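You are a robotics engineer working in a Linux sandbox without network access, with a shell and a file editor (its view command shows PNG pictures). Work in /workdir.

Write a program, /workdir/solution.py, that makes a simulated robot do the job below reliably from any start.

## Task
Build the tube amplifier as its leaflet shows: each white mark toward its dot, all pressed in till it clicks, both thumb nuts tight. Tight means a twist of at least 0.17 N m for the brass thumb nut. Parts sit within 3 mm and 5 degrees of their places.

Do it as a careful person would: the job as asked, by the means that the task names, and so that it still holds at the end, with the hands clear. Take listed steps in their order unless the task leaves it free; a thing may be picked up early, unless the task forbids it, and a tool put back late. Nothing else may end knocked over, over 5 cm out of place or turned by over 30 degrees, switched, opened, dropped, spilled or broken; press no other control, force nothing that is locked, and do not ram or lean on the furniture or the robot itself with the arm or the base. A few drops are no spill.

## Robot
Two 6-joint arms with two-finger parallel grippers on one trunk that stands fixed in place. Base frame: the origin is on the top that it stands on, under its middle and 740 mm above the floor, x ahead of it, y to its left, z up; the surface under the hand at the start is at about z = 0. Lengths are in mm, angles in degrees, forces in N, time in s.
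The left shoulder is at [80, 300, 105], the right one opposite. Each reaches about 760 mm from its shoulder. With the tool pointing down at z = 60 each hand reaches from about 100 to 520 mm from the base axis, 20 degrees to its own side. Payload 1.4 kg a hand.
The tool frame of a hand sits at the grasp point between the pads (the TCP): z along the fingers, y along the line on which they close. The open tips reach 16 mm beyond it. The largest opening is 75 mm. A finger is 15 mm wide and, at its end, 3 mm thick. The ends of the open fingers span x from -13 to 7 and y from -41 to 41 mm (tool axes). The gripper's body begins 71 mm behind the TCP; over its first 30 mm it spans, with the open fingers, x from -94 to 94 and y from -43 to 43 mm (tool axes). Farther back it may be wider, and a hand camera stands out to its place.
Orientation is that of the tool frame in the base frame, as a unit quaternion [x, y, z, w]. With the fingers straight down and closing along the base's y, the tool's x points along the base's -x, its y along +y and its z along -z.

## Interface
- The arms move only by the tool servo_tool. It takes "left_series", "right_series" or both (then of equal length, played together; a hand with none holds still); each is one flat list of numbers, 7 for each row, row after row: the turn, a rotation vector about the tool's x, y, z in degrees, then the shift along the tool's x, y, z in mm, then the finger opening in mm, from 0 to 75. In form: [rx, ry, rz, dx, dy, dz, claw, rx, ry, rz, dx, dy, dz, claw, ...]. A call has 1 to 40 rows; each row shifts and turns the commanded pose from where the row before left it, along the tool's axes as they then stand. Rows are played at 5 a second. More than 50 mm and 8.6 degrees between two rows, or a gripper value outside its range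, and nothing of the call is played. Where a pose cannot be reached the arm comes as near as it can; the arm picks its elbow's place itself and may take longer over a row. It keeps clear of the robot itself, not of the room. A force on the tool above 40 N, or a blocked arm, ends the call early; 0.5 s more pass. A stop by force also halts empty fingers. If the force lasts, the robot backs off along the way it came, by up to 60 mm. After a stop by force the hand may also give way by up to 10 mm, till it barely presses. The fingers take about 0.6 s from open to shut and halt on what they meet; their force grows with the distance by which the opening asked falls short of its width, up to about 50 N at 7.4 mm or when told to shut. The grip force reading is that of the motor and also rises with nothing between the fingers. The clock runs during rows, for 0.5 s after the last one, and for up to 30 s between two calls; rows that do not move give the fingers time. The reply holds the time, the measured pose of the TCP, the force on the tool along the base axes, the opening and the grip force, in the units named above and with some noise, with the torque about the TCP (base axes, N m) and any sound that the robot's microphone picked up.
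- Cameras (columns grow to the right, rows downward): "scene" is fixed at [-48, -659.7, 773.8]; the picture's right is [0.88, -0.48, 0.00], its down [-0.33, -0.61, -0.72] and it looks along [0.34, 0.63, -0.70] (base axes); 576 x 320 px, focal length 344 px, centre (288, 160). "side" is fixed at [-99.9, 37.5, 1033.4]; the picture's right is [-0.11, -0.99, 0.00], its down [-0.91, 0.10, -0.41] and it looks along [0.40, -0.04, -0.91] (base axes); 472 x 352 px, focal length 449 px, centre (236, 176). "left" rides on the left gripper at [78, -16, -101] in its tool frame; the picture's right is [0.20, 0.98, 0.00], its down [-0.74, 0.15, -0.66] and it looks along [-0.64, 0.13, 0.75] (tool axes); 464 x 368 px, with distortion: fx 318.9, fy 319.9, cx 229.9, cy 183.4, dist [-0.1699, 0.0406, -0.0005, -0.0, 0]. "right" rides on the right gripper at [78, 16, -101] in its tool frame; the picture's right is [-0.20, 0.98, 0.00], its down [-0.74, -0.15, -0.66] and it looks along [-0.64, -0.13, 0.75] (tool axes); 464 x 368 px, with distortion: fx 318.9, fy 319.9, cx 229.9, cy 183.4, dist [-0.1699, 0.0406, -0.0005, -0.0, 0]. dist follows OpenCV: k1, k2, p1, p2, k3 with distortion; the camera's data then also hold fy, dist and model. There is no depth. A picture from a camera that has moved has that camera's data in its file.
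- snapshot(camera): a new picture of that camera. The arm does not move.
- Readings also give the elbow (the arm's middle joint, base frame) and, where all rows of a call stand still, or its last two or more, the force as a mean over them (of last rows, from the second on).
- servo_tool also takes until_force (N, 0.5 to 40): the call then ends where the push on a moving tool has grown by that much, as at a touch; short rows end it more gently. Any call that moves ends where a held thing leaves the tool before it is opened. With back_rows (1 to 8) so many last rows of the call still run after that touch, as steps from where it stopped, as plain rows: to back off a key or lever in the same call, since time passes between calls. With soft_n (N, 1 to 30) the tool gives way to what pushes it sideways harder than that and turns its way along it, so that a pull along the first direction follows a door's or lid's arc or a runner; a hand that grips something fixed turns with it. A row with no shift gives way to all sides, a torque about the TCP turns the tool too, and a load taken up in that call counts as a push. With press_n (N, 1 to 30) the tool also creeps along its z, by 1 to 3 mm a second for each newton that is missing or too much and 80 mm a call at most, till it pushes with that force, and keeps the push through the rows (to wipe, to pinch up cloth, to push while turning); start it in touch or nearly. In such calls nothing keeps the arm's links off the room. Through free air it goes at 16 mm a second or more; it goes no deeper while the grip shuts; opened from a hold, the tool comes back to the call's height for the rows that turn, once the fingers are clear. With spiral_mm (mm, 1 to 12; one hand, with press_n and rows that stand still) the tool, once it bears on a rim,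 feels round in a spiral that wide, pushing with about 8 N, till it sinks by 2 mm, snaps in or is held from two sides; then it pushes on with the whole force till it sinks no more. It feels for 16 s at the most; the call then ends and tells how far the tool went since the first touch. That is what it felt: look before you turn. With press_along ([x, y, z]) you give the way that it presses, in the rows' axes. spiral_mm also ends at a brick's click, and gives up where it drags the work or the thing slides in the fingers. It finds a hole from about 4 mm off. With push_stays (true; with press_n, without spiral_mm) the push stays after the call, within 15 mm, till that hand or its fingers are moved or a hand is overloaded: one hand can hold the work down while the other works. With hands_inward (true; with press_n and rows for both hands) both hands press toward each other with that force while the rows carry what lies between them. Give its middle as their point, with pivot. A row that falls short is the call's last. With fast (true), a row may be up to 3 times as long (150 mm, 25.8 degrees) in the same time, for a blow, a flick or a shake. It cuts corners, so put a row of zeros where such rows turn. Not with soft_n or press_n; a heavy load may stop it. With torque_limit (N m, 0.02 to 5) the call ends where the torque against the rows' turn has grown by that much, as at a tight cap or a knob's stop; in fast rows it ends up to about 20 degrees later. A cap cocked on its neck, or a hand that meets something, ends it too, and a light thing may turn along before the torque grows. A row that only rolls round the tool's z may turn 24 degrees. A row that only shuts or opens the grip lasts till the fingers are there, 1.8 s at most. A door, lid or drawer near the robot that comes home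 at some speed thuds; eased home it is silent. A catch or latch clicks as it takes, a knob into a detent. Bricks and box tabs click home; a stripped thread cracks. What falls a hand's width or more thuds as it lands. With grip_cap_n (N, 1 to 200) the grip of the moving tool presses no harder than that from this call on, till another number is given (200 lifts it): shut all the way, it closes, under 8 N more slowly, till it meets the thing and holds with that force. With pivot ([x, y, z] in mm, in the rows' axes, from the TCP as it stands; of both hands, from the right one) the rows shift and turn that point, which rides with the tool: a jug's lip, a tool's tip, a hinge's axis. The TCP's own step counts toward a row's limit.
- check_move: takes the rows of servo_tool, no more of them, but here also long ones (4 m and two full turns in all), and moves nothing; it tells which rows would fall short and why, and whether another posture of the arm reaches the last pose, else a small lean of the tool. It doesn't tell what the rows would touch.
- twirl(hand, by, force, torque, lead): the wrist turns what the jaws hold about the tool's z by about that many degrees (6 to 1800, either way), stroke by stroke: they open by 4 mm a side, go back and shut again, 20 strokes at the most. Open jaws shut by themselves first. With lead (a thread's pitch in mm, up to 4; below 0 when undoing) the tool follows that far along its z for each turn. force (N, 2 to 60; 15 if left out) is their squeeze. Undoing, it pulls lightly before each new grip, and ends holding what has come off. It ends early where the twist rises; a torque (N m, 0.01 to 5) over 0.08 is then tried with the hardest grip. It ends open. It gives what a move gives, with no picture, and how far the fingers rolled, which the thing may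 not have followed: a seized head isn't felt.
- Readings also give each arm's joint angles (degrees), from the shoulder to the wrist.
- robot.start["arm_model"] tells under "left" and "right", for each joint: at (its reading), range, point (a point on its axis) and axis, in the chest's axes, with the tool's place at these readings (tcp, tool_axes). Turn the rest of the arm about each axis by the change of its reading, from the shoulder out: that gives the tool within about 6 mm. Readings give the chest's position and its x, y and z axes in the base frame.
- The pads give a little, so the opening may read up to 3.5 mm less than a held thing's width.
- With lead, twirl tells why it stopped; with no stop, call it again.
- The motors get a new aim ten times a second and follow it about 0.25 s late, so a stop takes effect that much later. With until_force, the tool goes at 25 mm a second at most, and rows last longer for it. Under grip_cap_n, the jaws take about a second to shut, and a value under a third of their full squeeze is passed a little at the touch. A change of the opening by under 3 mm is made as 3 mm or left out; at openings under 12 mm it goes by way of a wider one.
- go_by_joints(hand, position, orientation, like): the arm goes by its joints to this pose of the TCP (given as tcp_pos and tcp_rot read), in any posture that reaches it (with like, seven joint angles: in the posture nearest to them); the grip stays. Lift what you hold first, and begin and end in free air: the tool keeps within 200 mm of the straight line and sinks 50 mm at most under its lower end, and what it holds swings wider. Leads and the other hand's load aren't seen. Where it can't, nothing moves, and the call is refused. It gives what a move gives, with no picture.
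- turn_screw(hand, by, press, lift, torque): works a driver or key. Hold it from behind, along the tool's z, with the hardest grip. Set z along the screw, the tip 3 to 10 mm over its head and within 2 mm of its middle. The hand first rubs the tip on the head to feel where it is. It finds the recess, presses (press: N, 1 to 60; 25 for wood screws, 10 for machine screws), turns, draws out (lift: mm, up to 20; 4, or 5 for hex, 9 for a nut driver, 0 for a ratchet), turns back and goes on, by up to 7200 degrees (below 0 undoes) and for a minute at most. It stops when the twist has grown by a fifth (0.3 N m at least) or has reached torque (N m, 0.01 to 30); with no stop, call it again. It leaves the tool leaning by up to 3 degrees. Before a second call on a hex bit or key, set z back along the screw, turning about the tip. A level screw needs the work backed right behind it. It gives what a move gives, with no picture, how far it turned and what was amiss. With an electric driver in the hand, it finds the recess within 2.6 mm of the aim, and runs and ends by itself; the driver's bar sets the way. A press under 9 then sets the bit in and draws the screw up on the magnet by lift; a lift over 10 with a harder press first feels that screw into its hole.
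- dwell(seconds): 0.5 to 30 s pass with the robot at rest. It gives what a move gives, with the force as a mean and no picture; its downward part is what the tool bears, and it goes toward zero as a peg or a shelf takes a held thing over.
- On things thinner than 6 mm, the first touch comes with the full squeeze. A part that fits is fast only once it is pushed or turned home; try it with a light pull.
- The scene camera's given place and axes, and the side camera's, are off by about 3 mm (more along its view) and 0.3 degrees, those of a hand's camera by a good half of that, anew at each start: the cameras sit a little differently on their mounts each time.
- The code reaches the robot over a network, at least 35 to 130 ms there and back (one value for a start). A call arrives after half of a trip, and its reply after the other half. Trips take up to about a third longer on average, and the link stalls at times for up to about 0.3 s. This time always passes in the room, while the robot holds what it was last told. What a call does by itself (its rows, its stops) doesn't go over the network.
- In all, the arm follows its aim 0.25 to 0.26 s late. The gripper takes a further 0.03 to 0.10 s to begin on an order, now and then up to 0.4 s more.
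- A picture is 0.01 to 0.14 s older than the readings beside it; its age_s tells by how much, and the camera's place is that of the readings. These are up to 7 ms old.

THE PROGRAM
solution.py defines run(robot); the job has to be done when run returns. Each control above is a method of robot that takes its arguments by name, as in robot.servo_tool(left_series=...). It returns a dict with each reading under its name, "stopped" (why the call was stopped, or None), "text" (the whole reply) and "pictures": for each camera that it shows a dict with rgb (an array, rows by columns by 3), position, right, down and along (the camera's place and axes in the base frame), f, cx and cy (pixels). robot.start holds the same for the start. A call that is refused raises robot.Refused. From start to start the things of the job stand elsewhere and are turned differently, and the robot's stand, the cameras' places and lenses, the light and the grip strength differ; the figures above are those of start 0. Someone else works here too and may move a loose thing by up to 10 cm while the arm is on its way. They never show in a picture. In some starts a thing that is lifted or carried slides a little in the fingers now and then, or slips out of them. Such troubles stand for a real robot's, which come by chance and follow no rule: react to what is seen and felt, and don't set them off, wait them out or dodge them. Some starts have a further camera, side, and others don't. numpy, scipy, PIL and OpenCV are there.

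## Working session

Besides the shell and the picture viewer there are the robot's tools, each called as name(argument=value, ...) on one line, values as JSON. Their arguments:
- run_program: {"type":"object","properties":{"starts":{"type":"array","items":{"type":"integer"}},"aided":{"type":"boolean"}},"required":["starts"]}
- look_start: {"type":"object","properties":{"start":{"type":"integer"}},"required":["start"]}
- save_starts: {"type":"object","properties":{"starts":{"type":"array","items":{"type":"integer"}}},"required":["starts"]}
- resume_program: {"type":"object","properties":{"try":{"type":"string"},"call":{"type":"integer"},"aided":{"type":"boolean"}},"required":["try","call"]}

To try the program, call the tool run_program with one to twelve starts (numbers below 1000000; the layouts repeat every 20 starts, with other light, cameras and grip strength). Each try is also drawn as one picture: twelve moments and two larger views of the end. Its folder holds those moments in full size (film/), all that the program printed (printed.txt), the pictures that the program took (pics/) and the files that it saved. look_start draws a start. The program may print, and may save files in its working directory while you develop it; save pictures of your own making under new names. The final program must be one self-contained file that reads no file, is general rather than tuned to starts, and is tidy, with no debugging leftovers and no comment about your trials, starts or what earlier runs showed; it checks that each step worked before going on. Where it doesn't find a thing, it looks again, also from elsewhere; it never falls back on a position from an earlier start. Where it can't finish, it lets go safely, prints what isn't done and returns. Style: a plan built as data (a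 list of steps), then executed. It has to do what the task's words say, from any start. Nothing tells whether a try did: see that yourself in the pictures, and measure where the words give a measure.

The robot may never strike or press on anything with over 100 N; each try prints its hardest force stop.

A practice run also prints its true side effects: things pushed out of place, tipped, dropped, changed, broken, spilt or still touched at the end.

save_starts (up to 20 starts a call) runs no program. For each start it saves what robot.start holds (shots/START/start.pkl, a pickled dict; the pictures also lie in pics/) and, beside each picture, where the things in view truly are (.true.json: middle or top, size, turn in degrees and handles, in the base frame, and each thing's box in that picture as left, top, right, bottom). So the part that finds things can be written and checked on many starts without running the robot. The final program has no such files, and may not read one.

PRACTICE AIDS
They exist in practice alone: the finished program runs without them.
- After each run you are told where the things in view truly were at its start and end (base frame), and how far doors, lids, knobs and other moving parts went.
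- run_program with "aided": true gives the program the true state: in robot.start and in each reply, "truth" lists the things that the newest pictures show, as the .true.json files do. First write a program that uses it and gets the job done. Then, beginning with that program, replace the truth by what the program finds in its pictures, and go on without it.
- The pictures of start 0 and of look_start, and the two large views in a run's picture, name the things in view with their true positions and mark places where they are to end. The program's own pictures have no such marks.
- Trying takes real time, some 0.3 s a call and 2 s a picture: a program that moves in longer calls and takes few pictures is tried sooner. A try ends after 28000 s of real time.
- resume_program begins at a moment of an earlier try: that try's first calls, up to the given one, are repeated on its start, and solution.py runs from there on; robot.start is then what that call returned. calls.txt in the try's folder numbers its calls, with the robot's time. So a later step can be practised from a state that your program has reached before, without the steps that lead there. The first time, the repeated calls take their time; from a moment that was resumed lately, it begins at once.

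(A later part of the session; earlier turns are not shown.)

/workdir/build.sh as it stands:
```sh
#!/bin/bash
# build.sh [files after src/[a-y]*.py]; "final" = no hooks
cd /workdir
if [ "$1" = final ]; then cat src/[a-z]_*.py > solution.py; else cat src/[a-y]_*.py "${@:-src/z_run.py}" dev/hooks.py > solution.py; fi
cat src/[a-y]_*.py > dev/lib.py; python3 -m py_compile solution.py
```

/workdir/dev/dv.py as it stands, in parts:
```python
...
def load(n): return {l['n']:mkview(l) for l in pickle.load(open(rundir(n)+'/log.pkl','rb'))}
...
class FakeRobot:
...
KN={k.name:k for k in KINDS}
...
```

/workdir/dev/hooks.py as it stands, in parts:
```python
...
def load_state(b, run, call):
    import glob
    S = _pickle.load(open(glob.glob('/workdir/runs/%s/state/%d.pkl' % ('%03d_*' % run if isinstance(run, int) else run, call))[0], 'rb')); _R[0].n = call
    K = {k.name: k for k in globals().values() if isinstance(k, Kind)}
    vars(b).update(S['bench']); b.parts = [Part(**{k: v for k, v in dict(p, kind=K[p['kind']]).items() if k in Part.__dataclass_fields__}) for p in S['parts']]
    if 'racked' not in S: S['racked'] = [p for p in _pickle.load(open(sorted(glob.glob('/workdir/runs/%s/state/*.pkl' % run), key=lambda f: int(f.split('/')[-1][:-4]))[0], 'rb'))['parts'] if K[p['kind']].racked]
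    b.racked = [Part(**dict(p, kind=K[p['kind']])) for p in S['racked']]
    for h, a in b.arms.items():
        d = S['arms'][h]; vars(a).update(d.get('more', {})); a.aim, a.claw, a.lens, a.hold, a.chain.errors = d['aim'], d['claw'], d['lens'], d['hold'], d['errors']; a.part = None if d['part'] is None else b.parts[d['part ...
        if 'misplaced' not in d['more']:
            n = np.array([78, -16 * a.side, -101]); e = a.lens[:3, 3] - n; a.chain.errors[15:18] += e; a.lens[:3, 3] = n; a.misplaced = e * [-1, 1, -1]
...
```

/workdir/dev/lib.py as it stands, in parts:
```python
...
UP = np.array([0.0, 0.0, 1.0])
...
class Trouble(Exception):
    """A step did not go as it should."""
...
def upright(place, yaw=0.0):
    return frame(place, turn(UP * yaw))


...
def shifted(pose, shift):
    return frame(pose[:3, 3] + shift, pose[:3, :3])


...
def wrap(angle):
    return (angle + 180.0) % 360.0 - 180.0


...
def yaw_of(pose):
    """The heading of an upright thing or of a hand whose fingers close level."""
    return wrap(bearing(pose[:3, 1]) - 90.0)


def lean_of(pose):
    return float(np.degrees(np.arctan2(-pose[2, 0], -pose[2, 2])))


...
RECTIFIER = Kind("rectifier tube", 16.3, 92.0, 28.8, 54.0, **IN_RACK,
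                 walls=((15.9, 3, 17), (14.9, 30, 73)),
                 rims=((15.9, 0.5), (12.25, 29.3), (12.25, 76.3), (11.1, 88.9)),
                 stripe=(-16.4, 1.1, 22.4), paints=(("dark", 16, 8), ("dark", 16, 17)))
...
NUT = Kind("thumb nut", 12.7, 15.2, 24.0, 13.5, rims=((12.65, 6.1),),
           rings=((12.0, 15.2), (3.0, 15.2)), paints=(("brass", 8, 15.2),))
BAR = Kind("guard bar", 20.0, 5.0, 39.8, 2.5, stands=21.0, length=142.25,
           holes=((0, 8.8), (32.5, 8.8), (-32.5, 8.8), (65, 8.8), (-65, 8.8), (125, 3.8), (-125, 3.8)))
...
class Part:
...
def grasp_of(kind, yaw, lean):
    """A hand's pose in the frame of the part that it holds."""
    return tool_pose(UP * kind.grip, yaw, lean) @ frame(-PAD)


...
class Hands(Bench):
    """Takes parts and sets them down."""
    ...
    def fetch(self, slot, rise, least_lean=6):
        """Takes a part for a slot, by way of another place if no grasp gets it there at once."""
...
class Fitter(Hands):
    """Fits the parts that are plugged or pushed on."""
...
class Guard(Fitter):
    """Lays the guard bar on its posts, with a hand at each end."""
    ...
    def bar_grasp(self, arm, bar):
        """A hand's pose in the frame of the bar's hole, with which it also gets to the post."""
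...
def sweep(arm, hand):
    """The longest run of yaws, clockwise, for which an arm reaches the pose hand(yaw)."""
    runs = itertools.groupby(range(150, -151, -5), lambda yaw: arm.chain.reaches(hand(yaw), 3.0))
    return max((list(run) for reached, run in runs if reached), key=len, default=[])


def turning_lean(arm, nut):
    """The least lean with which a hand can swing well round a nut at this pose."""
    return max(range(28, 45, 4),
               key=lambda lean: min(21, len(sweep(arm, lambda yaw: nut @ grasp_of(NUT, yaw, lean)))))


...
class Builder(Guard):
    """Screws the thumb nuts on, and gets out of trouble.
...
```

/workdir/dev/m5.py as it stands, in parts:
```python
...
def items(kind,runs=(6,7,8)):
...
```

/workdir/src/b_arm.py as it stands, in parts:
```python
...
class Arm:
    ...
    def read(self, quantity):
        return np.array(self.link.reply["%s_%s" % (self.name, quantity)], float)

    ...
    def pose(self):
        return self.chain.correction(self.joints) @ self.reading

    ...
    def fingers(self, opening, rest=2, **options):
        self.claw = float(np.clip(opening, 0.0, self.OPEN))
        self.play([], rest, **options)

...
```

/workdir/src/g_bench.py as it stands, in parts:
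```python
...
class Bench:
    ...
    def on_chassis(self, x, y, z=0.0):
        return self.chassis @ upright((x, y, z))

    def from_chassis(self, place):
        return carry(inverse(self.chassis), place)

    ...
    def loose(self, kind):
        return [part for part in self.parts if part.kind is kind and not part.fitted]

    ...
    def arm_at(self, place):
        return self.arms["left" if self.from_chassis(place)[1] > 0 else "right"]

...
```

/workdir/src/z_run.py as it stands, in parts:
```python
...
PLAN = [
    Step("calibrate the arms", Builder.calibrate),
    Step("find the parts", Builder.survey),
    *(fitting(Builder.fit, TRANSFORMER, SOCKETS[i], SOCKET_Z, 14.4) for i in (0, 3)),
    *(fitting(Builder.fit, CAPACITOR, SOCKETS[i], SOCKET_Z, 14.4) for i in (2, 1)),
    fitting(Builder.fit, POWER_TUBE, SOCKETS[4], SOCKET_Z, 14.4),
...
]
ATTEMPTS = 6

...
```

```bash
cd /workdir && cat > dev/plan1.py <<'E'
from dv import *
import sys,glob
st=int(sys.argv[1]); run='032_start%d'%st
f=sorted(glob.glob('/workdir/runs/%s/state/*.pkl'%run),key=lambda f:int(f.split('/')[-1][:-4]))[0]; S=pickle.load(open(f,'rb'))
src=open('/workdir/src/z_run.py').read(); exec(src[:src.index('ATTEMPTS')])
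B=Builder(FakeRobot(st),[s.slot for s in PLAN if s.slot]); B.chassis=S['bench']['chassis']
B.parts=[Part(**dict(p,kind=KN[p['kind']])) for p in S['parts']]; B.racked=[replace(p) for p in B.parts if p.kind.racked]
for h,a in B.arms.items(): a.chain.errors=S['arms'][h]['errors']; a.lens=S['arms'][h]['lens']
out=[]; t=time.time()
def pick(way): out.append('%s:%s %.0f y%d/%d l%d'%(way.part.kind.name[:5],way.arm.name[0],way.cost,round(yaw_of(way.part.pose@way.grasp)),round(yaw_of(way.goal@way.grasp)),round(lean_of(way.grasp)))); B.w=way
def set_down(arm,pose): B.w.part.pose=pose; out.append('-> %s'%B.from_chassis(pose[:3,3])[:2].round())
B.pick=pick; B.set_down=set_down
for s in B.slots:
    home=B.on_chassis(*s.place,s.seat)
    try:
        if s.kind is BAR:
            bar=B.loose(BAR)[0]
            if abs(wrap(yaw_of(bar.pose)-yaw_of(B.chassis)))>90: bar.pose=bar.pose@upright((0,0,0),180)
            out.append('bar %s'%[(round(abs(g[1,3])),round(lean_of(g))) for g in (B.bar_grasp(a,bar) for a in B.arms.values())]); bar.pose,bar.fitted=home,True; continue
        if s.kind is NUT:
            a=B.arm_at(home[:3,3]); l=turning_lean(a,shifted(home,UP*16)); w=B.fetch(s,20,l); y=sweep(a,lambda yaw:shifted(home,UP*16)@grasp_of(NUT,yaw,lean_of(w.grasp))); l2=turning_lean(a,shifted(home,UP*6)); y2=sweep(a,lambda yaw:shifted(home,UP*6)@grasp_of(NUT,yaw,l2)); out.append('(%d %d..%d | %d %d..%d)'%(l,y[0],y[-1],l2,y2[0],y2[-1]))
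        else: w=B.fetch(s,s.rim+s.over+12)
        w.part.pose,w.part.fitted=w.goal,True
    except Trouble as e: out.append('TROUBLE %s'%e); p=B.loose(s.kind)[0]; p.pose,p.fitted=home,True
print(st,round(time.time()-t),' | '.join(out))
E
cd dev; nproc; for s in 0 1 3 4 5 6 7 8; do OMP_NUM_THREADS=1 python3 plan1.py $s & done 2>&1 | sort; wait
```

```text
2
0 120 trans:l 9 y17/0 l14 | trans:r 6 y22/0 l10 | capac:r 5 y-3/-10 l18 | capac:l 6 y13/10 l22 | power:l 6 y-1/10 l18 | recti:r 4 y28/0 l18 | power:r 6 y-17/-10 l14 | small:r 8 y0/-10 l22 | small:l 7 y0/10 l22 | small:l 10 y0/0 l22 | shiel:l 7 y10/20 l22 | shiel:l 6 y0/0 l22 | shiel:r 8 y0/-10 l22 | knob:r 29 y-29/-10 l26 | knob:l 28 y-16/10 l26 | bar [(44, 30), (44, 30)] | thumb:r 28 y-30/-20 l28 | (28 75..-25 | 28 80..-30) | thumb:r 4 y0/90 l10 | -> [-150.    0.] | thumb:l 28 y0/10 l28 | (28 15..-85 | 28 20..-90)
1 116 trans:l 3 y17/0 l10 | trans:r 9 y22/0 l10 | capac:r 2 y-3/-10 l14 | capac:l 4 y14/10 l18 | power:l 3 y-41/-30 l10 | recti:r 2 y18/-10 l14 | power:r 6 y-16/-10 l14 | small:r 7 y0/-10 l22 | small:l 8 y0/10 l22 | small:l 10 y0/0 l22 | shiel:l 7 y10/20 l22 | shiel:l 6 y0/0 l22 | shiel:r 8 y-20/-10 l22 | knob:r 29 y-30/-10 l26 | knob:l 28 y-15/10 l26 | bar [(44, 30), (44, 30)] | thumb:r 27 y-10/-30 l28 | (28 85..-30 | 28 85..-35) | thumb:r 4 y-20/90 l10 | -> [-150.    0.] | thumb:l 27 y0/20 l28 | (28 20..-90 | 28 25..-95)
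3 115 trans:l 3 y18/0 l10 | trans:r 10 y22/0 l10 | capac:r 2 y16/10 l10 | capac:l 2 y4/0 l14 | power:l 3 y-40/-30 l10 | recti:r 2 y18/-10 l14 | power:r 6 y-16/-10 l14 | small:r 8 y0/-10 l22 | small:l 7 y0/10 l22 | small:l 10 y0/0 l22 | shiel:l 7 y10/20 l22 | shiel:l 6 y0/0 l22 | shiel:r 8 y10/-10 l22 | knob:r 29 y-28/-10 l26 | knob:l 28 y-23/0 l26 | bar [(44, 30), (44, 30)] | thumb:r 28 y40/-30 l28 | (28 80..-30 | 28 85..-35) | thumb:r 4 y-30/90 l10 | -> [-150.   -0.] | thumb:l 28 y0/10 l28 | (28 15..-95 | 28 20..-100)
4 119 trans:l 3 y18/1 l10 | trans:r 10 y22/1 l10 | capac:r 2 y-2/-9 l14 | capac:l 5 y4/1 l18 | power:l 3 y-40/-29 l10 | recti:r 2 y28/1 l14 | power:r 6 y-16/-9 l14 | small:r 8 y1/-9 l22 | small:l 7 y1/11 l22 | small:l 10 y1/1 l22 | shiel:l 7 y21/21 l22 | shiel:l 6 y1/1 l22 | shiel:r 8 y11/-9 l22 | knob:r 29 y-28/-9 l26 | knob:l 28 y-14/11 l26 | bar [(44, 30), (44, 30)] | thumb:r 27 y-29/-29 l28 | (28 80..-30 | 28 85..-35) | thumb:r 4 y1/91 l10 | -> [-150.    0.] | thumb:l 28 y1/11 l28 | (28 20..-90 | 28 20..-95)
5 119 trans:l 10 y15/-1 l14 | trans:r 10 y20/-1 l10 | capac:r 2 y5/-1 l10 | capac:l 7 y11/9 l22 | power:l 5 y-3/9 l14 | recti:r 2 y16/-11 l14 | power:r 6 y-17/-11 l14 | small:r 8 y-1/-11 l22 | small:l 8 y-1/9 l22 | small:l 11 y-1/-1 l22 | shiel:l 7 y-1/19 l22 | shiel:l 7 y-1/-1 l22 | shiel:r 8 y19/-11 l22 | knob:r 29 y-30/-11 l26 | knob:l 28 y-13/9 l26 | bar [(44, 30), (44, 30)] | thumb:r 27 y-21/-31 l28 | (28 85..-30 | 28 90..-35) | thumb:r 4 y-1/89 l10 | -> [-150.    0.] | thumb:l 27 y-1/19 l28 | (28 20..-85 | 28 25..-90)
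6 119 trans:l 3 y16/0 l10 | trans:r 12 y22/0 l10 | capac:r 2 y-3/-10 l14 | capac:l 5 y3/0 l18 | power:l 3 y-42/-30 l10 | recti:r 2 y27/0 l14 | power:r 6 y-16/-10 l14 | small:r 8 y0/-10 l22 | small:l 7 y0/10 l22 | small:l 10 y0/0 l22 | shiel:l 7 y10/20 l22 | shiel:l 6 y0/0 l22 | shiel:r 8 y-10/-10 l22 | knob:r 29 y-30/-10 l26 | knob:l 29 y-24/0 l26 | bar [(44, 30), (44, 30)] | thumb:r 27 y-20/-30 l28 | (28 80..-30 | 28 85..-35) | thumb:r 3 y0/90 l10 | -> [-150.    0.] | thumb:l 27 y0/20 l28 | (28 20..-90 | 28 25..-95)
7 118 trans:l 3 y17/0 l10 | trans:r 7 y22/0 l10 | capac:r 2 y-4/-10 l14 | capac:l 5 y3/0 l18 | power:l 3 y-41/-30 l10 | recti:r 1 y17/-10 l14 | power:r 6 y-16/-10 l14 | small:r 8 y0/-10 l22 | small:l 8 y0/10 l22 | small:l 10 y0/0 l22 | shiel:l 7 y10/20 l22 | shiel:l 6 y0/0 l22 | shiel:r 8 y10/-10 l22 | knob:r 29 y-30/-10 l26 | knob:l 29 y-25/0 l26 | bar [(44, 30), (44, 30)] | thumb:r 27 y-30/-30 l28 | (28 80..-30 | 28 85..-35) | thumb:r 4 y0/90 l10 | -> [-150.    0.] | thumb:l 27 y0/20 l28 | (28 20..-90 | 28 25..-95)
8 118 trans:l 3 y17/0 l10 | trans:r 10 y22/0 l10 | capac:r 2 y7/0 l10 | capac:l 5 y3/0 l18 | power:l 3 y-41/-30 l10 | recti:r 2 y18/-10 l14 | power:r 6 y-16/-10 l14 | small:r 8 y0/-10 l22 | small:l 8 y0/10 l22 | small:l 10 y0/0 l22 | shiel:l 7 y10/20 l22 | shiel:l 6 y0/0 l22 | shiel:r 8 y20/-10 l22 | knob:r 29 y-29/-10 l26 | knob:l 29 y-24/0 l26 | bar [(44, 30), (44, 30)] | thumb:r 27 y-20/-30 l28 | (28 85..-30 | 28 90..-35) | thumb:r 4 y0/90 l10 | -> [-150.    0.] | thumb:l 27 y0/20 l28 | (28 20..-90 | 28 25..-95)
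```

```bash
cd /workdir && echo "032_start0 803" > dev/resume.txt && ls runs/032_start0/state | sort -n | tail -8 | tr '\n' ' '; ./build.sh
```

```text
719.pkl 730.pkl 760.pkl 776.pkl 803.pkl 902.pkl 1023.pkl 1137.pkl 
```

resume_program(try="032_start0", call=803, aided=true)

```text
start 0: the program ran to its end; ended at 1609 s after 313 calls; force stops 0; side effects: none; picture: runs/038_start0/film.png
truly, at the start (base frame, mm): amplifier chassis middle [355.0, -30.0, 97.0], turned -90.0 degrees; guard bar middle [203.0, -30.0, 24.0], turned -90.0 degrees; output transformer middle [420.0, 348.0, 47.0], turned -73.0 degrees; can capacitor middle [420.0, 273.0, 49.0], turned -87.0 degrees; red-based power tube middle [420.0, 198.0, 58.0], turned -101.0 degrees; control knob middle [265.0, 348.0, 20.0], turned -115.0 degrees; output transformer middle [420.0, -333.0, 47.0], turned -68.0 degrees; can capacitor middle [420.0, -408.0, 49.0], turned -82.0 degrees; red-based power tube middle [420.0, -258.0, 58.0], turned -96.0 degrees; control knob middle [265.0, -408.0, 20.0], turned -110.0 degrees; black-based rectifier tube middle [345.0, -258.0, 64.0], turned -63.0 degrees; small tube middle [345.0, 198.0, 37.0], turned -77.0 degrees; tube shield middle [265.0, 273.0, 36.0], turned -91.0 degrees; small tube middle [345.0, 273.0, 37.0], turned -105.0 degrees; tube shield middle [265.0, -333.0, 36.0], turned -119.0 degrees; small tube middle [345.0, -333.0, 37.0], turned -72.0 degrees
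truly, at the end (base frame, mm): amplifier chassis middle [355.0, -30.0, 97.0], turned -90.0 degrees; guard bar middle [356.0, -30.0, 176.0], turned -90.0 degrees; output transformer middle [416.0, 85.0, 96.0], turned -89.0 degrees; can capacitor middle [417.0, 10.0, 98.0], turned -90.0 degrees; red-based power tube middle [357.0, 35.0, 107.0], turned -91.0 degrees; control knob middle [292.0, 94.0, 72.0], turned -91.0 degrees; output transformer middle [417.0, -145.0, 96.0], turned -91.0 degrees; can capacitor middle [417.0, -70.0, 98.0], turned -89.0 degrees; red-based power tube middle [357.0, -95.0, 107.0], turned -90.0 degrees; control knob middle [293.0, -156.0, 72.0], turned -90.0 degrees; black-based rectifier tube middle [357.0, -30.0, 113.0], turned -90.0 degrees; tube shield middle [295.0, 25.0, 93.0], turned -81.0 degrees; tube shield middle [295.0, -87.0, 93.0], turned -129.0 degrees; tube shield middle [295.0, -31.0, 93.0], turned -86.0 degrees; brass thumb nut middle [356.0, 95.0, 186.0], turned -164.0 degrees; brass thumb nut middle [357.0, -155.0, 186.0], turned -149.0 degrees
```

```bash
cd /workdir; ls runs | tail -3; cat runs/038_start0/printed.txt | tail -5; grep -v "down\|held\|seen\|  nut " runs/038_start0/out.txt | cut -c1-210
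```

```text
036_start3
037_start3
038_start0
[803] == state fit the right thumb nut
[803] thumb nut right 28.4 yaw -30 -20 lean 28 [ 204.4 -259.     9.1]
[811]   at [-1.2  1.2  1.6 -0.   0.   0. ] [-0.1 -0.1 -0.9 -0.3  0.   0. ]
[814] == state picked
[816]   end right 816 123 0.95 [ 0.4  1.9  0.9 -0.1 -0.1  0.2]
[821]   end right 821 96 0.86 [ 0.1 -1.1  0.5  0.  -0.1  0.1]
[832]   pulled 0.4 [-1.2 -2.5 -3.7]
[833] == state caught
[940]   stop 18 38.98092400675884
[950]   wound 0.38 [ 0. 21. 22. 29. 32. 37. 40.]
[953]   end right 953 107 0.94 [-0.2  1.4  1.1 -0.1 -0.2  0.4]
[953] RESULT right thumb nut [0.5 0.8 0.9] [ 0.7 -0.6 -0.2] []
[953] == state fit the left thumb nut
[953] thumb nut right 3.7 yaw 0 90 lean 10 [ 264.3 -258.3    8.8]
[959]   at [-2.6  0.1  4.   0.   0.  -0. ] [ 0.3 -0.2  0.5  0.1 -0.1  0.2]
[962] == state picked
[972] thumb nut left 28.1 yaw 0 10 lean 28 [206.7 -30.3   9. ]
[979]   at [-0.4  2.4  2.   0.   0.   0. ] [-0.7  0.9  0.2  0.2 -0.2 -0.1]
[982] == state picked
[984]   end left 984 130 0.96 [ 0.5  1.  -0.  -0.  -0.2  0.3]
[989]   end left 989 113 0.95 [-1.  -0.6  0.1 -0.  -0.1  0.1]
[999]   pulled 0.5 [-4.1  0.9 -7.5]
[1000] == state caught
[1102]   stop 18 39.567574212829186
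[1112]   wound 0.36 [ 0. 19. 30. 32. 32. 34. 38.]
[1115]   end left 1115 107 1.0 [-0.3  1.  -0.1 -0.  -0.2  0.3]
[1115] RESULT left thumb nut [-0.3  0.3  0.6] [-0.1 -0.7  0.7] ([356.0, 95.0, 186.0], -164.0, [179.0, 194.0])
[1115] == state take the hands clear
[1116] real 1179 cpu 19
```

```bash
cd /workdir && grep "held\|seen" runs/038_start0/out.txt | head -24 | cut -c1-100 | paste - - ; cat >> dev/hooks.py <<'E'
# forced faults, chosen by the start's number
_ST = int(_os.getcwd().split('start')[-1]) if 'start' in _os.getcwd() else -1
_DONE = set()
def _once(key):
    if key in _DONE: return
    _DONE.add(key); raise Trouble('FORCED %s' % (key,))
if _ST // 1000 == 7:      # no hard press in the grip
    _press = Fitter.press
    def _press2(s, arm, home, forces): return _press(s, arm, home, (12,) if arm.part and forces[0] == 14 else forces)
    Fitter.press = _press2
if _ST // 1000 == 8:      # trouble with a part over its slot
    _lower = Hands.lower
    def _lower2(s, arm, home, *a):
        who = _sys._getframe(1).f_code.co_name
        if who == 'insert' and arm.part.kind is RECTIFIER and 'doubt' not in _DONE: s.doubted = True; _DONE.add('doubt')
        if who in ('insert', 'start_nut'): _once(arm.part.kind.name)
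        return _lower(s, arm, home, *a)
    Hands.lower = _lower2
    _lb = Guard.lower_bar
    def _lb2(s, homes): _once('bar'); return _lb(s, homes)
    Guard.lower_bar = _lb2
if _ST // 1000 == 9:      # trouble with a part in its slot
    _ins = Fitter.insert
    def _ins2(s, arm, slot, home):
        r = _ins(s, arm, slot, home); _once(slot.kind.name); return r
    Fitter.insert = _ins2
    _sn = Builder.start_nut
    def _sn2(s, arm, slot): _sn(s, arm, slot); _once('nut')
    Builder.start_nut = _sn2
    _wind = wind
    def wind(*a): _once('wind'); return _wind(*a)
    _pb = Guard.pick_bar
    def _pb2(s, bar):
        _pb(s, bar)
        if 'one' not in _DONE: s.arms['left'].fingers(60, 4); _once('one')
    Guard.pick_bar = _pb2
E
./build.sh
```

```text
[806]   seen 806 0.98	[808]   seen 808 0.98
[814]   held 814 0.97 [-0.   0.3  0.1  0.1  0.2 -0.1]	[816]   held 816 0.9 [ 0.   0.2  0.1  0.1  0.1 -0.1]
[821]   held 821 0.9 [ 0.1  0.3  0.1  0.1  0.4 -0.1]	[836]   seen 836 0.91
[853]   seen 853 0.88	[870]   seen 870 0.92
[886]   seen 886 1.0	[903]   seen 903 1.0
[921]   seen 921 0.95	[937]   seen 937 1.0
[943]   seen 943 0.98	[953]   seen 953 0.95
[955]   seen 955 0.88	[957]   seen 957 0.59
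[962]   held 962 1.0 [-0.3  0.4  0.   0.   0.6 -0. ]	[964]   held 964 0.96 [-0.2  0.4  0.   0.   0.6 -0. ]
[975]   seen 975 0.95	[977]   seen 977 0.95
[982]   held 982 1.0 [ 0.3 -0.1  0.2  0.1 -0.3 -0. ]	[984]   held 984 0.71 [ 0.4 -0.1  0.3  0.  -0.  -0. ]
[989]   held 989 0.85 [ 0.4 -0.1  0.3 -0.   0.1  0. ]	[1003]   seen 1003 0.95
```

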